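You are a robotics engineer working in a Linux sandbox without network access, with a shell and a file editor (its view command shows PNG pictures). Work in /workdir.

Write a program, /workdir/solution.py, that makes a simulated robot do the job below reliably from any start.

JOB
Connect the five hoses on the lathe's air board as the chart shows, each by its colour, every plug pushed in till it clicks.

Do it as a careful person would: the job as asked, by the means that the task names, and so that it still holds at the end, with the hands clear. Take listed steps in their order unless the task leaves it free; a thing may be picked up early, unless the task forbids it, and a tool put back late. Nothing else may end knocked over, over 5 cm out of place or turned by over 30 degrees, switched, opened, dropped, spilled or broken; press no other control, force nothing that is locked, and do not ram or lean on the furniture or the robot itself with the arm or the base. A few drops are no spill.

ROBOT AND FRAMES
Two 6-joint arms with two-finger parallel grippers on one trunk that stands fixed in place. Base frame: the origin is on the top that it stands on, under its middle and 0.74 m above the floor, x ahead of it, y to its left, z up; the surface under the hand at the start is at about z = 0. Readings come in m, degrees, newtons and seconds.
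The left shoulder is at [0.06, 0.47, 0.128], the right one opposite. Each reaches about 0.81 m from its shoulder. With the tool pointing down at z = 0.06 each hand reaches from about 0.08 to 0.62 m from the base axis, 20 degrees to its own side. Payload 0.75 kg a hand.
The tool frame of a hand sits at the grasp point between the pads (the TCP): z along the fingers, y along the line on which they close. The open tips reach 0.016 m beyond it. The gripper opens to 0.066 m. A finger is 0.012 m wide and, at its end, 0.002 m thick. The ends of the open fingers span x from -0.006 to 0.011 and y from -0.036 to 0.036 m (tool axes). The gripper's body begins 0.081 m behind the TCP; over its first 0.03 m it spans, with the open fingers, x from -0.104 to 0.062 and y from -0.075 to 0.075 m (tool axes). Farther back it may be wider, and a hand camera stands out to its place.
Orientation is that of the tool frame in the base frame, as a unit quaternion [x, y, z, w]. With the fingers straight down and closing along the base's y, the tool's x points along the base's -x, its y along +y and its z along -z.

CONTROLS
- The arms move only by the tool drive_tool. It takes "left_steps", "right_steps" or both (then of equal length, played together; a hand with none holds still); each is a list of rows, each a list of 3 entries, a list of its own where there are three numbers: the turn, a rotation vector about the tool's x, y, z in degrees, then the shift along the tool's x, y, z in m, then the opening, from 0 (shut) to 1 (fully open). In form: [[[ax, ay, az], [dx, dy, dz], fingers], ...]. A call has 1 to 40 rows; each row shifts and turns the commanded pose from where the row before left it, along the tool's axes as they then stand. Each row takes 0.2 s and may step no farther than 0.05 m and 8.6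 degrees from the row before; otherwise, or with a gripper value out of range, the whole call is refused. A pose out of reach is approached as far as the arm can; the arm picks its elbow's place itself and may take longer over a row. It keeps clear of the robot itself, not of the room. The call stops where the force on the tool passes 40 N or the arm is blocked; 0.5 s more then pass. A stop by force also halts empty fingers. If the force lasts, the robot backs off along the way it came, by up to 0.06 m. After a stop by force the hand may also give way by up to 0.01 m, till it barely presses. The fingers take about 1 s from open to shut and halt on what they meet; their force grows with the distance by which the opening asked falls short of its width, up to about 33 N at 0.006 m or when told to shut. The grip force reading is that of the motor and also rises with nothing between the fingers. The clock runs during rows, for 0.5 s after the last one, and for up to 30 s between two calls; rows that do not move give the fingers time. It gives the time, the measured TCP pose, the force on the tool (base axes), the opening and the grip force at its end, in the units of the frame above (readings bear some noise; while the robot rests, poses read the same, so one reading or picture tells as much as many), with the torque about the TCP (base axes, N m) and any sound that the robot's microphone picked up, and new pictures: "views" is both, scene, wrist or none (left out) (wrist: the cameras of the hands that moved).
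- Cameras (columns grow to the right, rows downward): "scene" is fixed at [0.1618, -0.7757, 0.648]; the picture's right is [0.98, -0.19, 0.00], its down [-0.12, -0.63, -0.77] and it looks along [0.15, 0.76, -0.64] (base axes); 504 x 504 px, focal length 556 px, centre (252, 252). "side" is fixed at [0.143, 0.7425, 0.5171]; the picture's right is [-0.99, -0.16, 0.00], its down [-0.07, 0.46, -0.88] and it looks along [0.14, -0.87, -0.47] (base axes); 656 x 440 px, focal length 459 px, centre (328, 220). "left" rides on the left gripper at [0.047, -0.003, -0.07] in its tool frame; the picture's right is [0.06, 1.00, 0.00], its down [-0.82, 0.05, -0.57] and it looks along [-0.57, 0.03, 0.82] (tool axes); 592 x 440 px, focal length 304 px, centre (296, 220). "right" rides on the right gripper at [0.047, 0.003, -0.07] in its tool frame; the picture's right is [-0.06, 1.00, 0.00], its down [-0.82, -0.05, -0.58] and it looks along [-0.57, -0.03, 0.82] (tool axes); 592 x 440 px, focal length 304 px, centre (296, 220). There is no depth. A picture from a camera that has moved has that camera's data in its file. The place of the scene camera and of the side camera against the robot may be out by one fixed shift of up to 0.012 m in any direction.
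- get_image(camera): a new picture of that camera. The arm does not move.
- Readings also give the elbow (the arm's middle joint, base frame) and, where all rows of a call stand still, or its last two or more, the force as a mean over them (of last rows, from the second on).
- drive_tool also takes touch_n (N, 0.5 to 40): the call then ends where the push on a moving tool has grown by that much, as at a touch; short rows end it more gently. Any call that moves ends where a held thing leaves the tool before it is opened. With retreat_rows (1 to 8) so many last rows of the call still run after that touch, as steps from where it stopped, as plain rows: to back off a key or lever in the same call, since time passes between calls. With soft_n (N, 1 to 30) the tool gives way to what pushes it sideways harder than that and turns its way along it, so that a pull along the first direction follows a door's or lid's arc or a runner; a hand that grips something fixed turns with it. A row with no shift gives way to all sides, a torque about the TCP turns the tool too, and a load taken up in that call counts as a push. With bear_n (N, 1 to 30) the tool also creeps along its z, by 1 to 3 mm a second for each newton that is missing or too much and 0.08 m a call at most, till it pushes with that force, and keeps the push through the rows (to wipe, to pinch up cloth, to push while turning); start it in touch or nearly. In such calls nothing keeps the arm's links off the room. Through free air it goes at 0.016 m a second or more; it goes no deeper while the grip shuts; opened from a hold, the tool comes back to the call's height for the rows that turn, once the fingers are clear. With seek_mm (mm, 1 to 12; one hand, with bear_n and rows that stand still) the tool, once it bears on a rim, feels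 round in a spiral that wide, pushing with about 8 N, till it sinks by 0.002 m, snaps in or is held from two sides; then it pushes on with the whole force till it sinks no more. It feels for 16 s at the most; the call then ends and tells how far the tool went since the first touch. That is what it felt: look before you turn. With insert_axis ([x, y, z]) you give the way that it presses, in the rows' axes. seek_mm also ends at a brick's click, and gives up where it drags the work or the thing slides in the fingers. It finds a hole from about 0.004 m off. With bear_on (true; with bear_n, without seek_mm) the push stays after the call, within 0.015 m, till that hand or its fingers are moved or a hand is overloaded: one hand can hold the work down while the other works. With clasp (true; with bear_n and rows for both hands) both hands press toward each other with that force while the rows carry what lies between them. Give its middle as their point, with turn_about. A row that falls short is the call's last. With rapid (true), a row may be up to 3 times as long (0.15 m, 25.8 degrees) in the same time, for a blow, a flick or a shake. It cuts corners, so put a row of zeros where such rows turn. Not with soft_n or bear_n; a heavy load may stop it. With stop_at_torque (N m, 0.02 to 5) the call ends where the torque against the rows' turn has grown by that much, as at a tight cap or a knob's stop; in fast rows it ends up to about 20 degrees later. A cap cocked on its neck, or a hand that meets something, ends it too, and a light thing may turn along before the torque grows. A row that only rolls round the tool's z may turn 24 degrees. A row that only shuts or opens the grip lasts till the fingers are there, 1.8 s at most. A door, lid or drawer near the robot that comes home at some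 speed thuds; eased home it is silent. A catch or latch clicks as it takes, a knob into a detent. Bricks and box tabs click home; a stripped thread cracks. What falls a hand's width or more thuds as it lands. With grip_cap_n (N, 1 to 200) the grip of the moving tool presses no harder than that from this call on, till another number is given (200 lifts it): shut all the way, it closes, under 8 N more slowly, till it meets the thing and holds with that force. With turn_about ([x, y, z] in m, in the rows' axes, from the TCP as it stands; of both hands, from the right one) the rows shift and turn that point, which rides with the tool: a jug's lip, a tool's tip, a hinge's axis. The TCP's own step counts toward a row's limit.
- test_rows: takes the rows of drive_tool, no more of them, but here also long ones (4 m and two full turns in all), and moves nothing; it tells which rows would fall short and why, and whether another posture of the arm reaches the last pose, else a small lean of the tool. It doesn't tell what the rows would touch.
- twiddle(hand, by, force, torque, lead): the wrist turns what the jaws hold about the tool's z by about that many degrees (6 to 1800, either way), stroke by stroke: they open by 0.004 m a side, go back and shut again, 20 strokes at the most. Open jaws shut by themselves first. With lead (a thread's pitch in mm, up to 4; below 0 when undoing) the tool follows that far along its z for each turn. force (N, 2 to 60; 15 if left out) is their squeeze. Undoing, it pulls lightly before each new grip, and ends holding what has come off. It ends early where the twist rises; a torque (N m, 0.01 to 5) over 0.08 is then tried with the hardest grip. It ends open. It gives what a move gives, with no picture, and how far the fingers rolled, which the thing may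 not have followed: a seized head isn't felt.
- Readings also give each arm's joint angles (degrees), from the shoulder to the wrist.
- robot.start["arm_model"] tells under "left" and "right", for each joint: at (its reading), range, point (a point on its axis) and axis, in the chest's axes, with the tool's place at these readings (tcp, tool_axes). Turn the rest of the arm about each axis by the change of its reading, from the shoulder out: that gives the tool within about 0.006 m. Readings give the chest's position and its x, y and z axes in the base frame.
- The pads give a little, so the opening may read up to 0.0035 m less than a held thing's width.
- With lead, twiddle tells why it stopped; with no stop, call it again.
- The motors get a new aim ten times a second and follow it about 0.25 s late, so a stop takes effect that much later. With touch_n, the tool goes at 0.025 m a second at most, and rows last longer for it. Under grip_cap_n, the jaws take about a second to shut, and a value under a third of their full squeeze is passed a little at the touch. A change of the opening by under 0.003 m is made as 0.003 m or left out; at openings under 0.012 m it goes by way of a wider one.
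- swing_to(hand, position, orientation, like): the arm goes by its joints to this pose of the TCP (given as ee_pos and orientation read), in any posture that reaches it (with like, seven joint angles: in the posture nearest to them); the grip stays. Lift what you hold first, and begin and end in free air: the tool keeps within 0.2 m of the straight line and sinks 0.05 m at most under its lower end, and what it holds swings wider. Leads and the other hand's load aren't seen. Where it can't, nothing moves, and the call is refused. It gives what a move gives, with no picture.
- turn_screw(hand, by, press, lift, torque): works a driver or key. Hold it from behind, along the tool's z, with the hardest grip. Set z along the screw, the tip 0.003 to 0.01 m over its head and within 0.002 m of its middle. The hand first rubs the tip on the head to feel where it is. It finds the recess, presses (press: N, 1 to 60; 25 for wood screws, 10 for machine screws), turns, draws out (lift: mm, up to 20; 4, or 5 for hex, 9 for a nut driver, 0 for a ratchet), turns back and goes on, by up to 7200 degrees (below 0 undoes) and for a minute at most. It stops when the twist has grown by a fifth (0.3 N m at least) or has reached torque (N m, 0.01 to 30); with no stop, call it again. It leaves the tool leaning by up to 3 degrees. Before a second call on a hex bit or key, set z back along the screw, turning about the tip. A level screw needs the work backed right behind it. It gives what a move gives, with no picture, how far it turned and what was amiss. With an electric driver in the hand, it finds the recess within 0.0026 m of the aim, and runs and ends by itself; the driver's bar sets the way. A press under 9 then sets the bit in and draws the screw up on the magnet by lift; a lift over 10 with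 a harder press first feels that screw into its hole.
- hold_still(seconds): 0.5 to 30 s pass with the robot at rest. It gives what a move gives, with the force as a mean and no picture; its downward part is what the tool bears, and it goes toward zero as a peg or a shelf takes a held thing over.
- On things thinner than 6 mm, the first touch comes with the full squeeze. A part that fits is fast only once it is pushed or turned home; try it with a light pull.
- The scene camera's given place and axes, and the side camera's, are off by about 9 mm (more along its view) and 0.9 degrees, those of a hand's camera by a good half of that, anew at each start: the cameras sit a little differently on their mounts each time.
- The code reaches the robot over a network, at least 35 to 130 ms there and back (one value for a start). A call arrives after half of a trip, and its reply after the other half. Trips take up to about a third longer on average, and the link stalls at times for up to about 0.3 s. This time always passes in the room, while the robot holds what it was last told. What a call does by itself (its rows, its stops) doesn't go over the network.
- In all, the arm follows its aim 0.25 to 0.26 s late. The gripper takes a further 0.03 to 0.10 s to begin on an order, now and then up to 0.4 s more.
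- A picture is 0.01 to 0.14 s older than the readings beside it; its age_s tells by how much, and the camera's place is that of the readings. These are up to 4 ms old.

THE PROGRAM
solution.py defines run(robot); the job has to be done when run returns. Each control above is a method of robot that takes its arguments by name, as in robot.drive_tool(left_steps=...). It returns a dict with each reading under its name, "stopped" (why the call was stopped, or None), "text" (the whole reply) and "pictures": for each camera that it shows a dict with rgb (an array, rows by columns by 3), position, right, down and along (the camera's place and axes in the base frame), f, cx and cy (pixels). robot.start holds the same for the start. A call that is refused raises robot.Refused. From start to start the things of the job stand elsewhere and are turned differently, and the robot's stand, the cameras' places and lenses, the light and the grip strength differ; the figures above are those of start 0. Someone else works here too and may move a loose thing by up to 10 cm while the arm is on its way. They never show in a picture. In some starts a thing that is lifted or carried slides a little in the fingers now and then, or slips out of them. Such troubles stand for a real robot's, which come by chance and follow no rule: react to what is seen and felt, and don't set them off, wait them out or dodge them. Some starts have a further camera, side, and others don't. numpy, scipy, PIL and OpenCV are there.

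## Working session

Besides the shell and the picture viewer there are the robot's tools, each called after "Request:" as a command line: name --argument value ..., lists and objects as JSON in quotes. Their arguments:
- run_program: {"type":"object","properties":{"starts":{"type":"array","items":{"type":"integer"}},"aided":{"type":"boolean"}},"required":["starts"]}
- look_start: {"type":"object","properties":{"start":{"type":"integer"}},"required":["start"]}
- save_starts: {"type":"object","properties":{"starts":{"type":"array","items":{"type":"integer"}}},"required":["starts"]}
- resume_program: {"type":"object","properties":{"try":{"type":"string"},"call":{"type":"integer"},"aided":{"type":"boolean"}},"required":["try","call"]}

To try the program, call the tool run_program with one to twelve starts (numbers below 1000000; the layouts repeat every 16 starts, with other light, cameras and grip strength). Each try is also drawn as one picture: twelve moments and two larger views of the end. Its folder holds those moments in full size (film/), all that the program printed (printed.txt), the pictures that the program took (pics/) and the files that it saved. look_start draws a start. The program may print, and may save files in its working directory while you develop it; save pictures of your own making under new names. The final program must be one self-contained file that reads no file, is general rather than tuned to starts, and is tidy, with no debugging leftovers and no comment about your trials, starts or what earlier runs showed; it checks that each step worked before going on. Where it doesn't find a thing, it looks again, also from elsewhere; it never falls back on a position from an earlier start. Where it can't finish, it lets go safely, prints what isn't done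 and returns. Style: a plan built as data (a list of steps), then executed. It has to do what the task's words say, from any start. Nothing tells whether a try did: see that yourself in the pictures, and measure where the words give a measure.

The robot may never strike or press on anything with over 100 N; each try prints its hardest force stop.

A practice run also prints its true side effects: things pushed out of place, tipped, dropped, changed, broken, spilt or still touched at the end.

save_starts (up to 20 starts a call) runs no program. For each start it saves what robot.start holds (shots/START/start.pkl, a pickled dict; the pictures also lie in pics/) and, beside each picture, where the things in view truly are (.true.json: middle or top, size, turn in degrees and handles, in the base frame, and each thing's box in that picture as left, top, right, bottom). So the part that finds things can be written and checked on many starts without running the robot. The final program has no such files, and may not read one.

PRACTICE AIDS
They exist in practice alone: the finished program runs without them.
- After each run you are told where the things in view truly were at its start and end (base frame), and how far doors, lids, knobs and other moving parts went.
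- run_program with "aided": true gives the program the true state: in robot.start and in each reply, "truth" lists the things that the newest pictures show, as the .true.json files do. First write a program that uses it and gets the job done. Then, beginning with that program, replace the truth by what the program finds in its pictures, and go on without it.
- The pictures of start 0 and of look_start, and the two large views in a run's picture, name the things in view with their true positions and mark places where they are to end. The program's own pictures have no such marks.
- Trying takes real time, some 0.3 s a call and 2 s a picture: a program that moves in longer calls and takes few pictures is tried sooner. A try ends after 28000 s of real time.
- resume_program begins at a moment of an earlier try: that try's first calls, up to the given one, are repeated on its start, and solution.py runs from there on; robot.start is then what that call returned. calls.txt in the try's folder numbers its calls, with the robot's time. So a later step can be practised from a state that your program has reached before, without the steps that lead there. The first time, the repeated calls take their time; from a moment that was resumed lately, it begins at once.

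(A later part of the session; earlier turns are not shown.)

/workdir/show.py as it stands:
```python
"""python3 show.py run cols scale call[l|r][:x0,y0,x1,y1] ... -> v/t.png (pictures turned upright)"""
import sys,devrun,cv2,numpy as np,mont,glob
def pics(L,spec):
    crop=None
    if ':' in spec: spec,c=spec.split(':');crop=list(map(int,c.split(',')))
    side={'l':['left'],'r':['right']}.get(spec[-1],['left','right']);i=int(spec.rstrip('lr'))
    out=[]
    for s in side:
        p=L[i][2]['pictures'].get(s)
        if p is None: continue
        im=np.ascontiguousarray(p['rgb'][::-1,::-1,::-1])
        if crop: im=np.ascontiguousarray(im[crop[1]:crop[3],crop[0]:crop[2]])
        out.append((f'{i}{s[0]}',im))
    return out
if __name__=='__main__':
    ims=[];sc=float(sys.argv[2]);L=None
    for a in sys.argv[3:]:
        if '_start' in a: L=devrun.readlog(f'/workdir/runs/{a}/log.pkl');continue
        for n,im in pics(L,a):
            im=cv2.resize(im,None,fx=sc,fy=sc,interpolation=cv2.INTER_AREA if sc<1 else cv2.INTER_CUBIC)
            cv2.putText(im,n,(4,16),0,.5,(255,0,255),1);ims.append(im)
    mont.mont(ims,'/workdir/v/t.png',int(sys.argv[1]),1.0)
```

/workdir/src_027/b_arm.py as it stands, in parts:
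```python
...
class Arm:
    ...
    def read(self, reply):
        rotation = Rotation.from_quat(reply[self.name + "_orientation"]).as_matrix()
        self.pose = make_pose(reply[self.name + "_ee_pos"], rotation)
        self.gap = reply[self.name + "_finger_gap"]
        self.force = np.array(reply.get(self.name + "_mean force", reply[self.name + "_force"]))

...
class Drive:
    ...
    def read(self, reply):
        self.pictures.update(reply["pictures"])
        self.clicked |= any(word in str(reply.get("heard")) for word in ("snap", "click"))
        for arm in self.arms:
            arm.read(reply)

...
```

Request:
run_program --starts '[16,17,18,19,21,22,23,25]' --aided true

```text
start 16: the program ran to its end; ended at 950 s after 554 calls; force stops 0; side effects: none; picture: runs/029_start16/film.png
truly, at the start (base frame, m): blue hose middle [0.181, 0.119, 0.004]; blue hose plug middle [0.181, 0.29, 0.007], turned -127.0 degrees; blue hose plug middle [0.181, -0.052, 0.007], turned -114.0 degrees; yellow hose middle [0.293, 0.143, 0.004]; yellow hose plug middle [0.313, 0.312, 0.007], turned -128.0 degrees; yellow hose plug middle [0.273, -0.027, 0.007], turned -132.0 degrees; white hose middle [0.345, -0.07, 0.004]; white hose plug middle [0.306, 0.096, 0.007], turned -110.0 degrees; white hose plug middle [0.385, -0.237, 0.007], turned -108.0 degrees; red hose middle [0.179, -0.213, 0.004]; red hose plug middle [0.139, -0.047, 0.007], turned -115.0 degrees; red hose plug middle [0.219, -0.379, 0.007], turned -105.0 degrees; green hose middle [0.263, -0.239, 0.004]; green hose plug middle [0.233, -0.07, 0.007], turned -114.0 degrees; green hose plug middle [0.293, -0.407, 0.007], turned -112.0 degrees; hose chart middle [0.644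, -0.06, 0.193], turned -90.0 degrees
truly, at the end (base frame, m): blue hose middle [0.334, 0.156, 0.041]; blue hose plug middle [0.42, 0.075, 0.046], turned -91.0 degrees; blue hose plug middle [0.419, 0.23, 0.046], turned -45.0 degrees; yellow hose middle [0.331, 0.084, 0.038]; yellow hose plug middle [0.419, 0.025, 0.046], turned 88.0 degrees; yellow hose plug middle [0.419, 0.15, 0.046], turned 93.0 degrees; white hose middle [0.328, -0.063, 0.042]; white hose plug middle [0.419, -0.025, 0.046], turned -90.0 degrees; white hose plug middle [0.419, -0.095, 0.046], turned -90.0 degrees; red hose middle [0.332, -0.21, 0.035]; red hose plug middle [0.42, -0.28, 0.046], turned -126.0 degrees; red hose plug middle [0.419, -0.145, 0.046], turned -88.0 degrees; green hose middle [0.334, -0.27, 0.039]; green hose plug middle [0.42, -0.35, 0.046], turned -106.0 degrees; green hose plug middle [0.419, -0.195, 0.046], turned -82.0 degrees; black filter knob middle [0.1, 0.71, 0.159], turned -90.0 degrees

start 17: the program ran to its end; ended at 876 s after 550 calls; force stops 0; side effects: none; picture: runs/029_start17/film.png
truly, at the start (base frame, m): blue hose middle [0.194, 0.101, 0.004]; blue hose plug middle [0.213, 0.271, 0.007], turned -125.0 degrees; blue hose plug middle [0.167, -0.068, 0.007], turned -126.0 degrees; yellow hose middle [0.233, 0.165, 0.006]; yellow hose plug middle [0.285, 0.328, 0.007], turned -131.0 degrees; yellow hose plug middle [0.157, 0.013, 0.008], turned 61.0 degrees; white hose middle [0.35, -0.12, 0.012]; white hose plug middle [0.392, 0.041, 0.008], turned 175.0 degrees; white hose plug middle [0.254, -0.256, 0.008], turned -43.0 degrees; red hose middle [0.308, -0.189, 0.004]; red hose plug middle [0.31, -0.018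, 0.007], turned -130.0 degrees; red hose plug middle [0.306, -0.36, 0.007], turned -120.0 degrees; green hose middle [0.343, -0.307, 0.005]; green hose plug middle [0.351, -0.137, 0.007], turned 177.0 degrees; green hose plug middle [0.329, -0.478, 0.007], turned -6.0 degrees; hose chart middle [0.644, -0.06, 0.193], turned -90.0 degrees
truly, at the end (base frame, m): blue hose middle [0.334, 0.152, 0.036]; blue hose plug middle [0.42, 0.23, 0.046], turned -89.0 degrees; blue hose plug middle [0.419, 0.075, 0.046], turned -91.0 degrees; yellow hose middle [0.33, 0.086, 0.04]; yellow hose plug middle [0.419, 0.025, 0.046], turned -90.0 degrees; yellow hose plug middle [0.419, 0.15, 0.046], turned -90.0 degrees; white hose middle [0.327, -0.057, 0.037]; white hose plug middle [0.419, -0.025, 0.046], turned 90.0 degrees; white hose plug middle [0.419, -0.095, 0.046], turned 91.0 degrees; red hose middle [0.332, -0.211, 0.039]; red hose plug middle [0.42, -0.28, 0.046], turned 104.0 degrees; red hose plug middle [0.419, -0.145, 0.046], turned -99.0 degrees; green hose middle [0.334, -0.271, 0.036]; green hose plug middle [0.419, -0.195, 0.046], turned 93.0 degrees; green hose plug middle [0.419, -0.35, 0.046], turned 79.0 degrees; black filter knob middle [0.1, 0.71, 0.159], turned -90.0 degrees

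start 18: the program ran to its end; ended at 953 s after 590 calls; force stops 0; side effects: none; picture: runs/029_start18/film.png
truly, at the start (base frame, m): blue hose middle [0.063, 0.131, 0.004]; blue hose plug middle [0.045, 0.301, 0.007], turned -121.0 degrees; blue hose plug middle [0.081, -0.039, 0.007], turned -108.0 degrees; yellow hose middle [0.239, 0.151, 0.004]; yellow hose plug middle [0.228, 0.321, 0.007], turned -116.0 degrees; yellow hose plug middle [0.251, -0.02, 0.007], turned -120.0 degrees; white hose middle [0.272, -0.077, 0.004]; white hose plug middle [0.289, 0.093, 0.007], turned -134.0 degrees; white hose plug middle [0.254, -0.247, 0.007], turned -132.0 degrees; red hose middle [0.198, -0.186, 0.004]; red hose plug middle [0.201, -0.016, 0.007], turned -132.0 degrees; red hose plug middle [0.203, -0.357, 0.007], turned -161.0 degrees; green hose middle [0.204, -0.279, 0.007]; green hose plug middle [0.245, -0.114, 0.008], turned 68.0 degrees; green hose plug middle [0.185, -0.449, 0.007], turned -116.0 degrees; hose chart middle [0.544, -0.06, 0.193], turned -90.0 degrees
truly, at the end (base frame, m): blue hose middle [0.234, 0.157, 0.038]; blue hose plug middle [0.32, 0.23, 0.046], turned 134.0 degrees; blue hose plug middle [0.319, 0.075, 0.046], turned 80.0 degrees; yellow hose middle [0.231, 0.092, 0.035]; yellow hose plug middle [0.319, 0.15, 0.046], turned 167.0 degrees; yellow hose plug middle [0.319, 0.025, 0.046], turned -25.0 degrees; white hose middle [0.228, -0.057, 0.041]; white hose plug middle [0.32, -0.095, 0.046], turned -88.0 degrees; white hose plug middle [0.32, -0.025, 0.046], turned -91.0 degrees; red hose middle [0.232, -0.21, 0.035]; red hose plug middle [0.319, -0.28, 0.046], turned -107.0 degrees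; red hose plug middle [0.319, -0.145, 0.046], turned -65.0 degrees; green hose middle [0.233, -0.272, 0.04]; green hose plug middle [0.319, -0.35, 0.046], turned -90.0 degrees; green hose plug middle [0.319, -0.195, 0.046], turned -90.0 degrees; g clamp middle [0.55, 0.4, 0.013], turned -105.0 degrees

start 19: the program ran to its end; ended at 926 s after 593 calls; force stops 0; side effects: none; picture: runs/029_start19/film.png
truly, at the start (base frame, m): blue hose middle [0.201, 0.141, 0.004]; blue hose plug middle [0.239, 0.307, 0.007], turned -140.0 degrees; blue hose plug middle [0.162, -0.026, 0.007], turned -127.0 degrees; yellow hose middle [0.371, 0.041, 0.004]; yellow hose plug middle [0.379, 0.212, 0.007], turned -123.0 degrees; yellow hose plug middle [0.364, -0.13, 0.007], turned -127.0 degrees; white hose middle [0.315, -0.05, 0.004]; white hose plug middle [0.327, 0.121, 0.007], turned -128.0 degrees; white hose plug middle [0.302, -0.22, 0.007], turned -126.0 degrees; red hose middle [0.227, -0.269, 0.004]; red hose plug middle [0.234, -0.099, 0.007], turned -131.0 degrees; red hose plug middle [0.219, -0.44, 0.007], turned -121.0 degrees; green hose middle [0.306, -0.319, 0.004]; green hose plug middle [0.274, -0.151, 0.007], turned -113.0 degrees; green hose plug middle [0.337, -0.488, 0.007], turned -111.0 degrees; hose chart middle [0.644, -0.06, 0.193], turned -90.0 degrees
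truly, at the end (base frame, m): blue hose middle [0.334, 0.156, 0.038]; blue hose plug middle [0.42, 0.075, 0.046], turned -93.0 degrees; blue hose plug middle [0.42, 0.23, 0.046], turned -57.0 degrees; yellow hose middle [0.331, 0.089, 0.037]; yellow hose plug middle [0.42, 0.15, 0.046], turned 90.0 degrees; yellow hose plug middle [0.419, 0.025, 0.046], turned 90.0 degrees; white hose middle [0.328, -0.057, 0.037]; white hose plug middle [0.419, -0.095, 0.046], turned -102.0 degrees; white hose plug middle [0.419, -0.025, 0.046], turned 92.0 degrees; red hose middle [0.332, -0.21, 0.039]; red hose plug middle [0.42, -0.28, 0.046], turned 90.0 degrees; red hose plug middle [0.42, -0.145, 0.046], turned 88.0 degrees; green hose middle [0.334, -0.27, 0.035]; green hose plug middle [0.419, -0.35, 0.046], turned -108.0 degrees; green hose plug middle [0.419, -0.195, 0.046], turned -80.0 degrees; run capacitor middle [0.45, -0.735, 0.044], turned -90.0 degrees

start 21: the program ran to its end; ended at 831 s after 526 calls; force stops 0; side effects: none; picture: runs/029_start21/film.png
truly, at the start (base frame, m): blue hose middle [0.126, 0.055, 0.005]; blue hose plug middle [0.068, 0.216, 0.008], turned 20.0 degrees; blue hose plug middle [0.188, -0.104, 0.008], turned -163.0 degrees; yellow hose middle [0.328, 0.215, 0.004]; yellow hose plug middle [0.373, 0.38, 0.007], turned -135.0 degrees; yellow hose plug middle [0.282, 0.051, 0.007], turned -139.0 degrees; white hose middle [0.375, 0.032, 0.004]; white hose plug middle [0.348, 0.201, 0.007], turned -124.0 degrees; white hose plug middle [0.399, -0.137, 0.007], turned -124.0 degrees; red hose middle [0.167, -0.173, 0.004]; red hose plug middle [0.188, -0.004, 0.007], turned -128.0 degrees; red hose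 plug middle [0.145, -0.343, 0.007], turned -123.0 degrees; green hose middle [0.313, -0.187, 0.004]; green hose plug middle [0.362, -0.023, 0.007], turned -141.0 degrees; green hose plug middle [0.265, -0.351, 0.007], turned -134.0 degrees; hose chart middle [0.644, -0.06, 0.193], turned -90.0 degrees
truly, at the end (base frame, m): blue hose middle [0.333, 0.156, 0.038]; blue hose plug middle [0.419, 0.075, 0.046], turned 118.0 degrees; blue hose plug middle [0.418, 0.23, 0.046], turned 77.0 degrees; yellow hose middle [0.331, 0.092, 0.035]; yellow hose plug middle [0.419, 0.15, 0.046], turned -110.0 degrees; yellow hose plug middle [0.42, 0.025, 0.046], turned 87.0 degrees; white hose middle [0.328, -0.058, 0.035]; white hose plug middle [0.419, -0.025, 0.046], turned -91.0 degrees; white hose plug middle [0.42, -0.095, 0.046], turned -88.0 degrees; red hose middle [0.333, -0.21, 0.035]; red hose plug middle [0.42, -0.28, 0.046], turned -92.0 degrees; red hose plug middle [0.42, -0.145, 0.046], turned -90.0 degrees; green hose middle [0.334, -0.27, 0.038]; green hose plug middle [0.419, -0.195, 0.046], turned 95.0 degrees; green hose plug middle [0.419, -0.35, 0.046], turned 82.0 degrees; black filter knob middle [0.1, 0.71, 0.159], turned -90.0 degrees

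start 22: the program ran to its end; ended at 812 s after 508 calls; force stops 0; side effects: none; picture: runs/029_start22/film.png
truly, at the start (base frame, m): blue hose middle [0.173, 0.044, 0.006]; blue hose plug middle [0.185, 0.215, 0.008], turned 175.0 degrees; blue hose plug middle [0.158, -0.126, 0.008], turned -4.0 degrees; yellow hose middle [0.3, 0.14, 0.004]; yellow hose plug middle [0.33, 0.308, 0.007], turned -131.0 degrees; yellow hose plug middle [0.271, -0.028, 0.007], turned -135.0 degrees; white hose middle [0.353, -0.06, 0.004]; white hose plug middle [0.318, 0.108, 0.007], turned -112.0 degrees; white hose plug middle [0.388, -0.227, 0.007], turned -110.0 degrees; red hose middle [0.167, -0.171, 0.004]; red hose plug middle [0.118, -0.008, 0.007], turned -125.0 degrees; red hose plug middle [0.236, -0.327, 0.007], turned -86.0 degrees; green hose middle [0.177, -0.161, 0.007]; green hose plug middle [0.204, 0.008, 0.007], turned 170.0 degrees; green hose plug middle [0.139, -0.327, 0.007], turned -13.0 degrees; hose chart middle [0.64, -0.05, 0.193], turned -89.0 degrees
truly, at the end (base frame, m): blue hose middle [0.334, 0.156, 0.041]; blue hose plug middle [0.419, 0.23, 0.046], turned 94.0 degrees; blue hose plug middle [0.419, 0.075, 0.046], turned -27.0 degrees; yellow hose middle [0.332, 0.087, 0.036]; yellow hose plug middle [0.419, 0.15, 0.046], turned -90.0 degrees; yellow hose plug middle [0.42, 0.025, 0.046], turned -90.0 degrees; white hose middle [0.329, -0.057, 0.037]; white hose plug middle [0.419, -0.095, 0.046], turned -92.0 degrees; white hose plug middle [0.42, -0.025, 0.046], turned -99.0 degrees; red hose middle [0.332, -0.21, 0.036]; red hose plug middle [0.42, -0.145, 0.046], turned 94.0 degrees; red hose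 plug middle [0.419, -0.28, 0.046], turned 71.0 degrees; green hose middle [0.334, -0.27, 0.039]; green hose plug middle [0.419, -0.35, 0.046], turned 102.0 degrees; green hose plug middle [0.419, -0.195, 0.046], turned -92.0 degrees; black filter knob middle [0.1, 0.71, 0.159], turned -90.0 degrees

start 23: the program ran to its end; ended at 913 s after 604 calls; force stops 0; side effects: none; picture: runs/029_start23/film.png
truly, at the start (base frame, m): blue hose middle [0.373, 0.241, 0.007]; blue hose plug middle [0.318, 0.402, 0.007], turned 24.0 degrees; blue hose plug middle [0.41, 0.074, 0.007], turned -175.0 degrees; yellow hose middle [0.339, 0.224, 0.004]; yellow hose plug middle [0.401, 0.384, 0.007], turned -153.0 degrees; yellow hose plug middle [0.281, 0.063, 0.007], turned -138.0 degrees; white hose middle [0.33, -0.175, 0.004]; white hose plug middle [0.31, -0.005, 0.007], turned -117.0 degrees; white hose plug middle [0.349, -0.345, 0.007], turned -115.0 degrees; red hose middle [0.364, -0.276, 0.004]; red hose plug middle [0.371, -0.105, 0.007], turned -131.0 degrees; red hose plug middle [0.357, -0.447, 0.007], turned -121.0 degrees; green hose middle [0.284, -0.268, 0.004]; green hose plug middle [0.303, -0.098, 0.007], turned -130.0 degrees; green hose plug middle [0.266, -0.438, 0.007], turned -128.0 degrees; hose chart middle [0.641, -0.071, 0.193], turned -89.0 degrees
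truly, at the end (base frame, m): blue hose middle [0.335, 0.155, 0.034]; blue hose plug middle [0.419, 0.23, 0.046], turned -91.0 degrees; blue hose plug middle [0.419, 0.075, 0.046], turned -90.0 degrees; yellow hose middle [0.33, 0.087, 0.04]; yellow hose plug middle [0.419, 0.025, 0.046], turned -90.0 degrees; yellow hose plug middle [0.419, 0.15, 0.046], turned -90.0 degrees; white hose middle [0.328, -0.057, 0.036]; white hose plug middle [0.419, -0.095, 0.046], turned -99.0 degrees; white hose plug middle [0.419, -0.025, 0.046], turned -89.0 degrees; red hose middle [0.332, -0.21, 0.035]; red hose plug middle [0.419, -0.145, 0.046], turned 97.0 degrees; red hose plug middle [0.42, -0.28, 0.046], turned -60.0 degrees; green hose middle [0.333, -0.27, 0.039]; green hose plug middle [0.419, -0.195, 0.046], turned 91.0 degrees; green hose plug middle [0.419, -0.35, 0.046], turned 89.0 degrees; black filter knob middle [0.1, 0.71, 0.159], turned -90.0 degrees

start 25: the program ran to its end; ended at 925 s after 589 calls; force stops 0; side effects: none; picture: runs/029_start25/film.png
truly, at the start (base frame, m): blue hose middle [0.22, 0.229, 0.004]; blue hose plug middle [0.267, 0.393, 0.007], turned -143.0 degrees; blue hose plug middle [0.173, 0.064, 0.007], turned -130.0 degrees; yellow hose middle [0.306, 0.183, 0.004]; yellow hose plug middle [0.367, 0.343, 0.007], turned -143.0 degrees; yellow hose plug middle [0.244, 0.024, 0.007], turned -142.0 degrees; white hose middle [0.312, -0.072, 0.005]; white hose plug middle [0.354, 0.093, 0.008], turned -4.0 degrees; white hose plug middle [0.278, -0.24, 0.008], turned 160.0 degrees; red hose middle [0.19, -0.271, 0.004]; red hose plug middle [0.195, -0.1, 0.007], turned -130.0 degrees; red hose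 plug middle [0.185, -0.442, 0.007], turned -120.0 degrees; green hose middle [0.248, -0.223, 0.004]; green hose plug middle [0.256, -0.052, 0.007], turned -131.0 degrees; green hose plug middle [0.241, -0.394, 0.007], turned -123.0 degrees; hose chart middle [0.594, -0.06, 0.193], turned -90.0 degrees
truly, at the end (base frame, m): blue hose middle [0.284, 0.156, 0.04]; blue hose plug middle [0.37, 0.075, 0.046], turned -71.0 degrees; blue hose plug middle [0.37, 0.23, 0.046], turned 79.0 degrees; yellow hose middle [0.28, 0.091, 0.036]; yellow hose plug middle [0.369, 0.025, 0.046], turned -106.0 degrees; yellow hose plug middle [0.369, 0.15, 0.046], turned 64.0 degrees; white hose middle [0.278, -0.061, 0.04]; white hose plug middle [0.37, -0.025, 0.046], turned 90.0 degrees; white hose plug middle [0.37, -0.095, 0.046], turned 92.0 degrees; red hose middle [0.282, -0.211, 0.04]; red hose plug middle [0.369, -0.28, 0.046], turned -92.0 degrees; red hose plug middle [0.37, -0.145, 0.046], turned -94.0 degrees; green hose middle [0.284, -0.272, 0.038]; green hose plug middle [0.369, -0.195, 0.046], turned 90.0 degrees; green hose plug middle [0.37, -0.35, 0.046], turned 90.0 degrees; black filter knob middle [0.05, 0.71, 0.159], turned -90.0 degrees
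```

```bash
cd /workdir && python3 rep.py 029 | sed 's/!the \([a-z]*\) plug has slipped out of the fingers/!slip/g'
```

```text
029_start16 |9:rP/20 DROP6/9 !slip |28:rP/10 13C 11.1|68:rVALVE 24C 11.2|110:lTEST DROP9/9 !slip |129:lTEST 19C 10.7|172:lGAUGE DROP3/28 !slip |188:lGAUGE 23C 11.9|228:lOUT DROP8/9 !slip |247:lOUT 19C 11.9|290:lSUPPLY DROP5/23 !slip |306:lSUPPLY 21C 12.4|347:rCLOSE 15C 13.6|390:rA DROP26/25 !slip |406:rA 18C 12.3|447:rOPEN 18C 13.4|490:rB DROP8/23 !slip |506:rB 19C 11.3|542:V 11.7 10.2 12.1 11.8 11.2 11.0 12.2 13.5 12.3|554 left [] 
029_start17 |9:rP/10 18C 11.9?|59:rVALVE DROP18/27 !slip |75:rVALVE 25C 11.4?|121:rOPEN 14C 11.8|162:rB DROP1/22 !slip |178:rB/10 22C 12.4|220:lOUT DROP4/9 !slip |238:lOUT 17C 12.1|280:lSUPPLY 23C 11.2|323:lTEST DROP9/9 !slip |341:lTEST 21C 11.0|384:lGAUGE DROP27/31 !slip |400:lGAUGE 27C 12.8|444:rCLOSE 14C 13.2|485:rA DROP21/23 !slip |501:rA 21C 13.1|538:V 11.7 11.0 11.1 12.8 11.1 11.5 11.8 13.5 11.3|550 left [] 
029_start18 |9:rCLOSE 14C 13.5|49:rA 23C 13.6|89:rP/-28 21C 12.2|135:rVALVE DROP9/29 !slip rrrr|161:UrP  12.20x22C 12.1|215:rVALVE 26C 12.0|257:lTEST ww18C 10.4|327:lGAUGE 21C 12.9|369:lOUT/-10 DROP8/9 !slip |388:lOUT 19C 12.1|430:lSUPPLY DROP12/25 !slip |446:lSUPPLY 25C 11.6|487:rOPEN 13C 11.1|527:rB/10 DROP18/24 !slip |543:rB 18C 11.8|578:V 12.1 10.2 11.6 12.7 11.9 12.3 13.2 13.2 11.0|590 left [] 
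029_start19 |9:rP wwwww26C 11.7|128:rVALVE DROP9/27 !slip |144:rVALVE/-10 26C 11.4|186:lTEST/-20 DROP2/9 !slip |204:lTEST/10 18C 13.4|247:lGAUGE 19C 12.9|286:rOPEN 16C 11.6|326:rB 16C 11.7|364:lOUT 27C 11.8|411:lSUPPLY DROP13/25 !slip |427:lSUPPLY 22C 12.3|468:rCLOSE DROP6/9 !slip |486:rCLOSE w29C 13.9|545:rA 20C 13.9|581:V 12.0 13.2 12.2 12.8 11.4 11.4 11.0 13.5 11.2|593 left [] 
029_start21 |9:rP/28 28C 12.9|54:rVALVE/-10 DROP18/24 !slip |70:rVALVE 27C 11.5|113:rOPEN DROP3/9 !slip |131:lTEST 21C 13.0|176:lGAUGE DROP17/30 !slip |192:lGAUGE/-10 23C 13.1|234:rCLOSE 22C 13.9|279:rA DROP11/22 !slip |295:rA 21C 13.5|336:lOUT 16C 11.0|377:lSUPPLY DROP7/25 !slip |393:lSUPPLY 19C 11.6|434:rOPEN 25C 11.0|478:rB 18C 12.6|514:V 10.9 11.3 11.6 13.0 11.6 12.7 14.5 13.7 11.2|526 left [] 
029_start22 |9:rP/-10 21C 11.8|51:rVALVE DROP9/27 !slip |67:rVALVE/-10 16C 11.8|107:lTEST DROP5/9 !slip |125:lTEST 19C 11.1|166:lGAUGE DROP0/29 !slip |182:lGAUGE/10 25C 12.6|223:lOUT 19C 11.5|265:lSUPPLY 21C 11.8|305:rCLOSE 21C 11.1|346:rA DROP8/25 !slip |362:rA 19C 12.8|402:rOPEN/10 17C 11.3|445:rB DROP11/22 !slip |461:rB 19C 11.5|496:V 11.3 11.2 11.7 12.8 11.9 11.7 13.5 10.6 11.3|508 left [] 
029_start23 |9:rCLOSE w20C 13.7|66:rA DROP19/24 !slip |82:rA 20C 12.5|121:rP DROP1/9 !slip |139:lOUT DROP6/9 !slip |157:rP/-10 22C 11.4|200:rVALVE DROP6/24 !slip |216:rVALVE/10 ww27C 11.0|288:lOUT w23C 11.2|344:lSUPPLY ww22C 12.1|412:lTEST DROP9/9 !slip |430:lTEST 22C 11.6|473:lGAUGE 22C 12.8|514:rOPEN/-20 22C 11.1|557:rB 19C 11.3|592:V 10.7 11.4 11.4 12.8 11.0 11.4 12.3 13.5 10.8|604 left [] 
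029_start25 |9:rP DROP9/9 !slip |27:rOPEN DROP6/9 !slip |45:lTEST 17C 13.1|88:lGAUGE DROP27/26 !slip |104:lGAUGE 18C 12.9|146:rP/10 21C 12.7|190:rVALVE DROP17/32 !slip |206:rVALVE 21C 11.9|247:rOPEN 21C 11.6|290:rB DROP2/20 !slip |306:rB/10 19C 11.7|346:lOUT 18C 12.9|391:lSUPPLY DROP9/23 !slip |407:lSUPPLY w20C 13.5|463:rCLOSE DROP8/9 !slip |481:rCLOSE 20C 13.4|523:rA DROP7/21 !slip |539:rA 22C 13.4|577:V 13.0 11.0 13.4 12.7 11.8 12.0 11.5 13.3 11.8|589 left [] 
```

```bash
cd /workdir && cat > st4.py <<'E'
import sys,glob,re,numpy as np,collections
D=collections.defaultdict(list);H=collections.defaultdict(list);C=collections.defaultdict(list);V=collections.defaultdict(list)
col={'OUT':'blue','SUPPLY':'blue','TEST':'yellow','GAUGE':'yellow','VALVE':'white','P':'white','A':'red','CLOSE':'red','B':'green','OPEN':'green'}
for d in sorted(x for a in sys.argv[1:] for x in glob.glob(f'/workdir/runs/{a}*')):
    for l in open(d+'/o.txt'):
        w=l.split()
        if len(w)<2: continue
        tag=d[14:]+':'+w[0]
        if w[1]=='task': c=col[w[3]]
        if w[1]=='depth': D[col[w[2]]].append((float(w[4]),tag))
        rest=re.sub(r'\([^)]*\)','',l).split()
        if w[1]=='held': H[c].append((float(rest[2]),tag))
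        if w[1]=='close': C[c].append((float(rest[2]),tag))
        if w[1]=='hover': V[c].append((float(rest[3]),tag))
for n,T in (('port',D),('held',H),('close',C),('hover',V)):
    for c,v in T.items():
        v.sort();print(n,c,len(v),'med %.2f'%np.median([x[0] for x in v]),' '.join('%.2f@%s'%x for x in v[:4]))
E
python3 st4.py 025 026 027 028 029; sed -n '/^9 task/,/^128 /p' runs/029_start19/o.txt | grep -v " feed " | cut -c1-170 | head -40
```

```text
port white 127 med 0.60 0.30@027_start11:460 0.36@027_start11:89 0.37@027_start11:459 0.38@027_start11:47
port green 94 med 0.60 0.55@027_start11:173 0.55@027_start11:462 0.55@029_start17:216 0.56@026_start6:680
port yellow 110 med 0.57 0.51@028_start110:462 0.52@027_start11:457 0.52@028_start96:134 0.52@029_start17:380
port blue 103 med 0.61 0.58@029_start17:276 0.58@029_start25:459 0.58@029_start25:581 0.59@025_start4:234
port red 97 med 0.60 0.54@027_start11:411 0.55@027_start11:463 0.56@026_start6:690 0.56@027_start11:452
held white 125 med 0.59 0.44@028_start101:59 0.46@029_start19:152 0.50@025_start1:67 0.50@025_start4:60
held green 117 med 0.62 0.52@026_start6:655 0.53@026_start5:221 0.55@026_start7:647 0.56@026_start5:161
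held yellow 114 med 0.57 0.45@026_start6:193 0.46@026_start6:276 0.47@026_start7:441 0.48@026_start5:338
held blue 119 med 0.63 0.53@029_start18:454 0.54@029_start25:415 0.55@029_start17:248 0.55@029_start18:453
held red 113 med 0.58 0.49@026_start5:398 0.50@026_start5:452 0.50@026_start6:536 0.50@026_start7:92
close white 60 med 0.59 0.38@029_start22:11 0.40@026_start6:11 0.44@029_start17:77 0.45@028_start98:92
close green 59 med 0.65 0.56@026_start7:557 0.57@027_start10:352 0.59@029_start21:436 0.60@029_start25:249
close yellow 61 med 0.65 0.60@029_start19:206 0.62@028_start96:140 0.62@029_start16:174 0.62@029_start19:249
close blue 59 med 0.65 0.59@029_start18:448 0.61@029_start19:413 0.62@025_start4:240 0.62@028_start101:422
close red 58 med 0.68 0.62@027_start10:178 0.64@027_start10:222 0.64@028_start111:11 0.64@029_start17:446
hover white 60 med 0.72 0.60@026_start6:10 0.60@028_start111:96 0.61@028_start110:90 0.63@025_start1:10
hover green 59 med 0.67 0.61@027_start10:394 0.61@029_start18:488 0.63@029_start21:435 0.64@028_start111:348
hover yellow 63 med 0.68 0.66@028_start101:174 0.66@028_start110:176 0.66@028_start110:188 0.66@028_start96:96
hover blue 59 med 0.69 0.61@029_start18:447 0.62@029_start16:307 0.63@029_start25:408 0.64@028_start110:371
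hover red 58 med 0.71 0.67@027_start10:177 0.67@027_start10:221 0.68@029_start21:235 0.68@029_start25:540
9 task right P (327.8 121.3 7.5) 28.00 0.0000 0.0000 -3.05 7.50 
10 hover 0.0035 (330.2 120.9 7.0) (94.4 994.6 -43.4) 0.63 0.0300
11 close (329.8 120.2 7.2) (87.7 996.1 -10.9) 0.61
13 down (0.0 0.1 0.7) (3.0 3.3 12.1)
18 held (-1.1 -0.2 13.6) (-895.5 9.4 445.0) 0.57 0.0135 [GAUGE CLOSE VALVE SUPPLY]
19 held (-1.2 -0.3 13.5) (-896.1 5.4 443.9) 0.57 0.0135 [P]
19 align 0.0021
32 rim -0.0002 (-0.2 0.0 0.4)
46 rim -0.0005 (-0.5 1.4 0.2)
61 rim -0.0002 (-0.2 -1.3 0.1)
76 rim -0.0004 (-0.4 0.0 1.5)
91 rim -0.0005 (-0.5 0.1 -1.1)
120 fed True (-31.1 0.4 0.1) (11.0 -0.5 2.4)
124 depth P 0.0117 0.63 [[0.93 (0.0 -0.1 0.3)]]
127 bench [[red (201.7 -432.5 7.1) -84 0.75 0.0300] [blue (165.6 -22.1 7.6) -104 0.72 0.0300] [blue (241.2 307.0 6.1) 76 0.69 0.0300] [green (273.2 -152.3 7.0) 98 0.69 0.
128 task right VALVE (82.1 -105.6 6.0) 20.00 0.0000 0.0000 -29.89 None 
```

```bash
cd /workdir && sed -n '/^19 align/,/^124 /p' runs/029_start19/o.txt | cut -c1-110 | awk '{print}' | sed -n '1,200p' | grep -E "rim|fed|^(3[0-2]|4[4-6]|(59|60|61)|7[4-6]|(89|90|91)|10[0-9]|11[0-9]) " ; python3 show.py 3 0.9 027_start11 460r 89r 47r 029_start22 11r 026_start6 11r 029_start19 19r
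```

```text
30 feed 9.64 (-17.5 -12.9 0.7) (-0.7 -0.2 -1.6) 0.0135
31 feed 12.32 (-20.6 -14.0 1.4) (-0.6 -0.1 -1.5) 0.0135
32 feed 15.52 (-20.5 -5.7 2.8) (-0.7 -0.1 -1.5) 0.0135
32 rim -0.0002 (-0.2 0.0 0.4)
44 feed 10.22 (-16.0 -10.6 1.0) (-0.8 -0.7 3.3) 0.0135
45 feed 13.14 (-14.9 -4.1 3.2) (-0.8 -0.7 3.3) 0.0135
46 feed 16.02 (-18.0 -3.5 2.3) (-0.8 -0.7 3.3) 0.0135
46 rim -0.0005 (-0.5 1.4 0.2)
59 feed 10.57 (-16.6 -10.5 3.0) (-0.1 -0.7 -1.0) 0.0135
60 feed 13.50 (-19.8 -13.7 0.2) (-0.1 -0.7 -1.0) 0.0135
61 feed 16.42 (-22.5 -8.3 2.5) (-0.2 -0.8 -0.9) 0.0135
61 rim -0.0002 (-0.2 -1.3 0.1)
74 feed 10.94 (-13.6 -5.0 3.4) (-0.7 2.1 3.0) 0.0135
75 feed 13.85 (-15.1 -2.1 6.0) (-0.7 2.1 3.0) 0.0135
76 feed 16.72 (-20.3 -7.3 -1.2) (-0.7 2.1 3.0) 0.0135
76 rim -0.0004 (-0.4 0.0 1.5)
89 feed 10.25 (-14.0 -5.2 3.9) (-0.6 -2.7 -0.9) 0.0135
90 feed 13.12 (-16.0 -4.3 1.1) (-0.6 -2.6 -0.9) 0.0135
91 feed 16.02 (-21.1 -9.1 1.0) (-0.6 -2.6 -0.8) 0.0135
91 rim -0.0005 (-0.5 0.1 -1.1)
100 feed 0.0000 (-8.6 -11.1 0.1) (-0.7 -0.1 3.3) 0.0135
101 feed 0.0000 (-7.7 -10.8 0.1) (0.4 -0.1 3.0) 0.0135
102 feed 0.0000 (-7.8 -10.7 1.0) (1.1 -0.4 2.7) 0.0135
103 feed 0.93 (-8.4 -10.2 0.5) (1.5 -0.2 2.3) 0.0135
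104 feed 1.75 (-11.9 -14.2 0.1) (2.4 -0.3 2.4) 0.0135
105 feed 3.06 (-13.3 -15.7 0.3) (3.1 -0.2 2.4) 0.0135
106 feed 3.73 (-14.1 -15.1 1.2) (4.1 -0.2 2.3) 0.0135
107 feed 6.39 (-13.6 -13.4 2.3) (4.2 -0.2 2.4) 0.0135
108 feed 6.72 (-15.0 -11.7 1.2) (5.3 -0.3 2.6) 0.0135
109 feed 7.53 (-16.9 -13.4 0.9) (6.2 0.0 2.5) 0.0135
110 feed 9.71 (-19.0 -13.4 0.6) (6.5 -0.1 2.5) 0.0135
111 feed 11.62 (-18.4 -9.2 2.7) (6.9 -0.2 2.5) 0.0135
112 feed 13.58 (-21.3 -13.4 1.7) (7.3 -0.2 2.5) 0.0135
113 feed 15.35 (-22.2 -8.1 0.5) (7.8 -0.5 2.5) 0.0135
114 feed 17.58 (-22.1 -2.7 2.1) (8.0 -0.6 2.5) 0.0135
115 feed 19.50 (-25.6 -3.6 1.2) (8.5 -0.6 2.5) 0.0135
116 feed 21.92 (-26.6 -2.1 1.2) (8.7 -0.7 2.5) 0.0135
117 feed 24.44 (-32.2 -7.7 -2.1) (8.8 -0.6 2.6) 0.0135
118 feed 24.50 (-30.9 -3.2 -0.9) (10.0 -0.6 2.3) 0.0135
119 feed 26.01 (-30.3 -1.2 0.5) (10.6 -0.5 2.4) 0.0135
120 fed True (-31.1 0.4 0.1) (11.0 -0.5 2.4)
```

View /workdir/v/t.png

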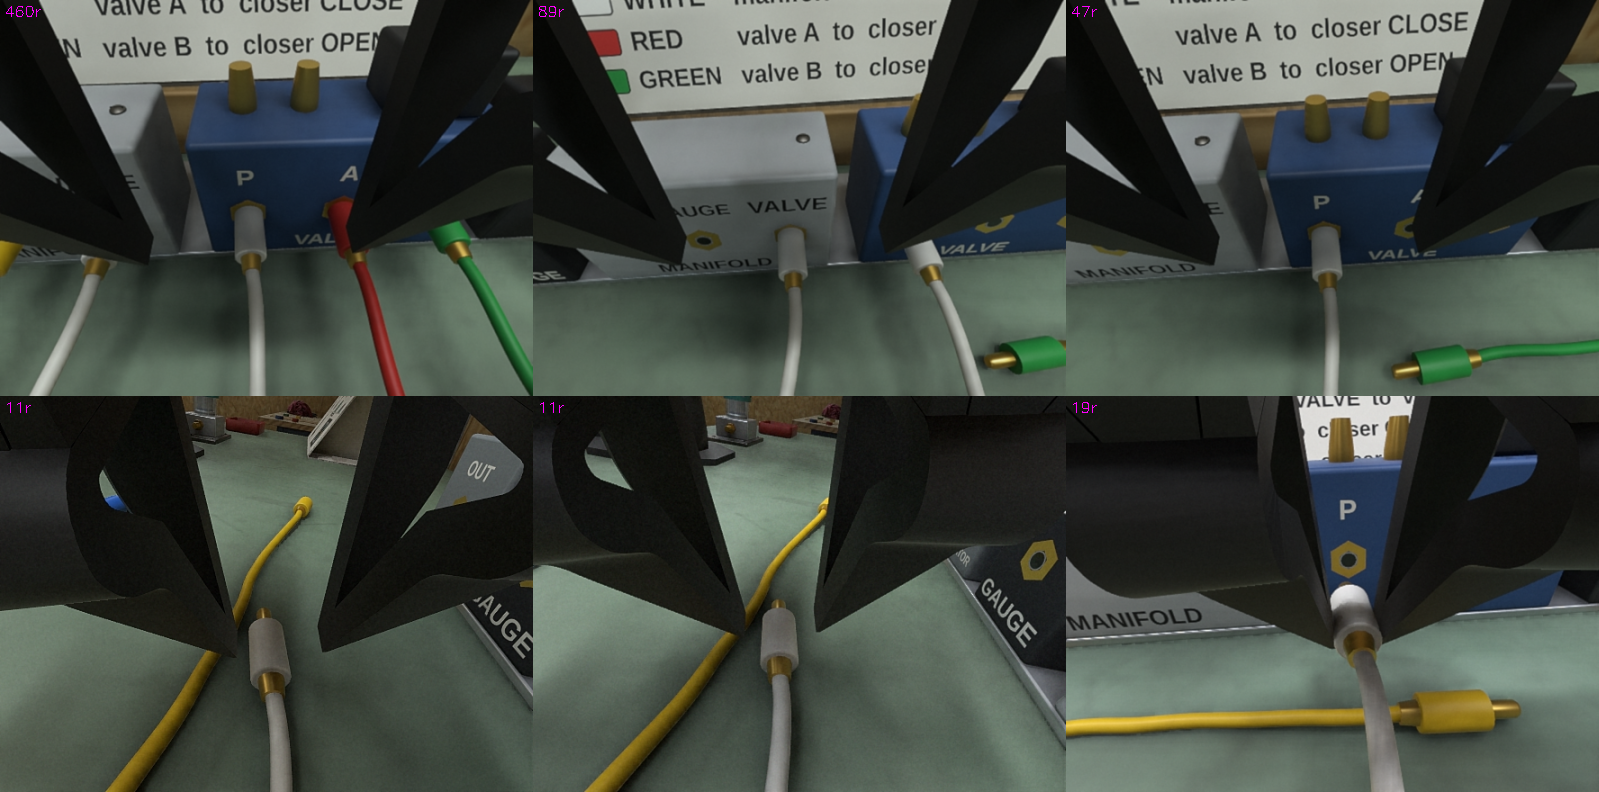

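```bash
cd /workdir && cat > st5.py <<'E'
import sys,glob,re,numpy as np
def vec(l,k=0): return np.array(list(map(float,re.findall(r'\(([^)]*)\)',l)[k].split())))
rows=[]
for d in sorted(x for a in sys.argv[1:] for x in glob.glob(f'/workdir/runs/{a}*')):
    U=[];held=False
    for l in open(d+'/o.txt').read().split('\n'):
        w=l.split()
        if len(w)<2: continue
        if w[1]=='task': t=w[2][0]+w[3];held=False
        if w[1]=='align': held=True;U=[]
        if w[1] in('shoulder','regrip','depth'): held=False
        if w[1]=='feed': U.append((float(w[2]),vec(l),vec(l,1)))
        if w[1] in('rim','fed') and held:
            air=[u[2] for u in U if u[2][0]<-0.9] or [U[0][2]]
            inside=[u[2] for u in U if u[2][0]>4]
            rows.append((d[14:]+':'+w[0],t,w[1],air,inside[0] if inside else None));U=[]
if __name__=='__main__':
    A=np.array([r[3][-1] for r in rows]);F=np.array([r[3][0] for r in rows])
    print('n',len(rows),'first in air mean/sd',F.mean(0).round(2),F.std(0).round(2),'last in air',A.mean(0).round(2),A.std(0).round(2))
    for r in rows:
        if r[2]=='rim' or np.abs(r[3][-1][1:]).max()>1.5: print(r[0],r[1],r[2],'y',' '.join('%.1f'%a[1] for a in r[3][:7]),'| z',' '.join('%.1f'%a[2] for a in r[3][:7]),'| in',r[4])
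E
python3 st5.py 025 027 028 029
```

```text
n 243 first in air mean/sd [-8.22  0.02  0.04] [0.75 0.75 1.03] last in air [-1.76 -0.07  0.12] [0.68 0.61 0.91]
027_start11:240 lGAUGE rim y -0.4 0.3 -0.2 -0.2 -0.0 2.0 1.7 | z -0.7 0.4 0.2 0.8 0.3 -0.8 -1.0 | in None
027_start11:255 lGAUGE rim y 0.1 0.2 -0.8 -0.9 -1.2 -0.5 -0.3 | z -0.8 -0.4 4.5 5.0 5.0 5.1 5.3 | in None
027_start11:282 lGAUGE fed y 0.9 -3.5 -2.3 -1.4 -0.0 0.1 | z 1.9 -3.3 -3.6 -3.8 -3.8 -3.8 | in [ 4.5 -1.3  0.1]
027_start11:364 lSUPPLY fed y -1.1 0.1 1.0 1.3 -0.3 -0.1 | z -1.1 -0.9 -0.9 -0.5 2.0 1.9 | in [ 4.2 -0.1  0.5]
028_start101:235 lGAUGE rim y 0.4 -0.8 1.6 0.4 -0.1 -0.2 -1.0 | z 0.9 1.0 -0.3 -1.1 -1.8 -1.5 -1.2 | in None
028_start101:249 lGAUGE rim y 0.3 -0.8 -0.5 -0.6 -0.2 -0.4 0.5 | z -0.2 3.1 3.1 3.4 3.5 4.1 4.3 | in None
028_start101:263 lGAUGE rim y -0.0 -1.5 -1.2 -0.1 0.3 1.1 | z 4.9 4.7 4.1 3.0 2.9 1.6 | in None
028_start101:289 lGAUGE fed y -1.2 -2.0 -1.6 -0.2 1.0 | z 5.4 5.2 4.2 2.9 2.7 | in [4.6 1.6 0.2]
028_start110:211 lTEST rim y 0.5 -0.7 0.7 -0.8 0.5 0.2 -0.5 | z -0.3 0.5 -0.3 0.1 -0.6 -0.5 -1.0 | in None
028_start110:391 lOUT rim y 0.2 0.1 -0.1 0.7 -0.3 -0.5 -0.6 | z -0.7 0.4 0.6 0.3 -0.9 -0.9 -0.4 | in None
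028_start98:451 rB fed y 0.7 0.3 0.2 -0.2 -0.9 -1.6 | z -0.1 0.1 0.1 0.2 0.1 0.2 | in [4.5 0.1 1.1]
029_start18:280 lTEST rim y 0.5 -0.5 -0.4 -0.6 0.6 0.6 -0.4 | z -0.6 0.5 0.0 0.5 0.1 -0.4 -0.7 | in None
029_start18:294 lTEST rim y 0.3 -0.8 -1.6 -1.2 -0.6 0.1 0.8 | z 1.2 1.9 0.9 0.3 0.4 0.1 -0.4 | in None
029_start19:32 rP rim y -0.1 1.6 0.2 -0.3 -0.8 -1.1 | z -0.2 0.6 0.9 0.8 -0.1 -1.0 | in None
029_start19:46 rP rim y 0.8 0.8 0.8 -0.5 0.4 -1.1 -1.4 | z -0.2 0.7 0.8 0.8 2.3 2.6 2.7 | in None
029_start19:61 rP rim y 3.0 1.3 0.1 -0.6 -1.0 -1.7 -1.8 | z 6.1 0.6 -0.5 -1.2 -1.4 -1.7 -0.8 | in None
029_start19:76 rP rim y 0.7 0.7 0.3 -0.2 -0.4 -0.8 0.8 | z -0.3 0.5 0.8 0.9 1.1 1.3 3.0 | in None
029_start19:91 rP rim y 1.2 1.9 1.3 1.1 0.2 -1.3 -2.2 | z 4.1 4.8 3.5 2.4 1.9 1.8 0.7 | in None
029_start19:120 rP fed y -0.1 1.5 1.0 0.6 0.1 -0.4 -1.0 | z -0.4 0.8 1.1 1.2 1.3 1.1 1.6 | in [ 4.1 -0.2  2.3]
029_start19:509 rCLOSE rim y 0.8 0.6 -0.4 -1.2 -0.4 -0.3 0.0 | z 0.6 0.7 0.8 -1.0 -1.4 -1.9 -2.1 | in None
029_start21:426 lSUPPLY fed y 0.4 -0.5 -0.2 1.5 0.4 -1.2 -1.9 | z -0.3 -0.4 0.3 0.5 -0.7 -0.1 0.2 | in [ 4.8 -0.2  0.3]
029_start23:31 rCLOSE rim y 0.2 0.4 -0.7 -0.6 0.1 0.1 0.1 | z 0.2 -0.1 0.6 -1.2 -0.3 -0.4 -0.2 | in None
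029_start23:237 rVALVE rim y 0.5 1.6 0.7 0.5 -0.1 | z 1.0 1.3 1.1 0.8 0.6 | in None
029_start23:252 rVALVE rim y -0.7 -0.0 1.6 0.8 0.7 -0.3 -0.7 | z -1.4 2.0 4.6 4.7 4.7 4.9 5.1 | in None
029_start23:309 lOUT rim y 0.1 0.4 -0.4 0.2 -0.2 -0.3 -0.4 | z 0.4 0.2 0.0 -0.1 -0.5 -0.8 -0.6 | in None
029_start23:364 lSUPPLY rim y -0.3 0.5 0.3 -0.5 0.4 0.3 0.2 | z 0.5 -0.7 -0.2 -0.3 -0.7 -1.3 -1.5 | in None
029_start23:378 lSUPPLY rim y -1.6 -0.5 -0.4 0.1 0.1 0.9 1.6 | z 0.8 1.6 1.6 1.7 1.8 1.9 2.3 | in None
029_start23:404 lSUPPLY fed y -0.4 0.4 0.6 0.5 -0.4 0.6 | z 3.1 3.2 2.0 1.8 1.9 2.0 | in [ 5.6 -1.5  0.9]
029_start25:430 lSUPPLY rim y -1.2 -1.8 -1.3 -0.7 0.3 0.7 1.3 | z 0.5 0.6 0.7 0.5 -0.1 -0.2 -0.1 | in None
029_start25:455 lSUPPLY fed y -0.2 -0.9 -0.5 -2.0 -1.2 -1.2 | z 0.7 0.8 0.8 2.2 2.4 2.5 | in [ 4.9 -0.2  0.8]
```

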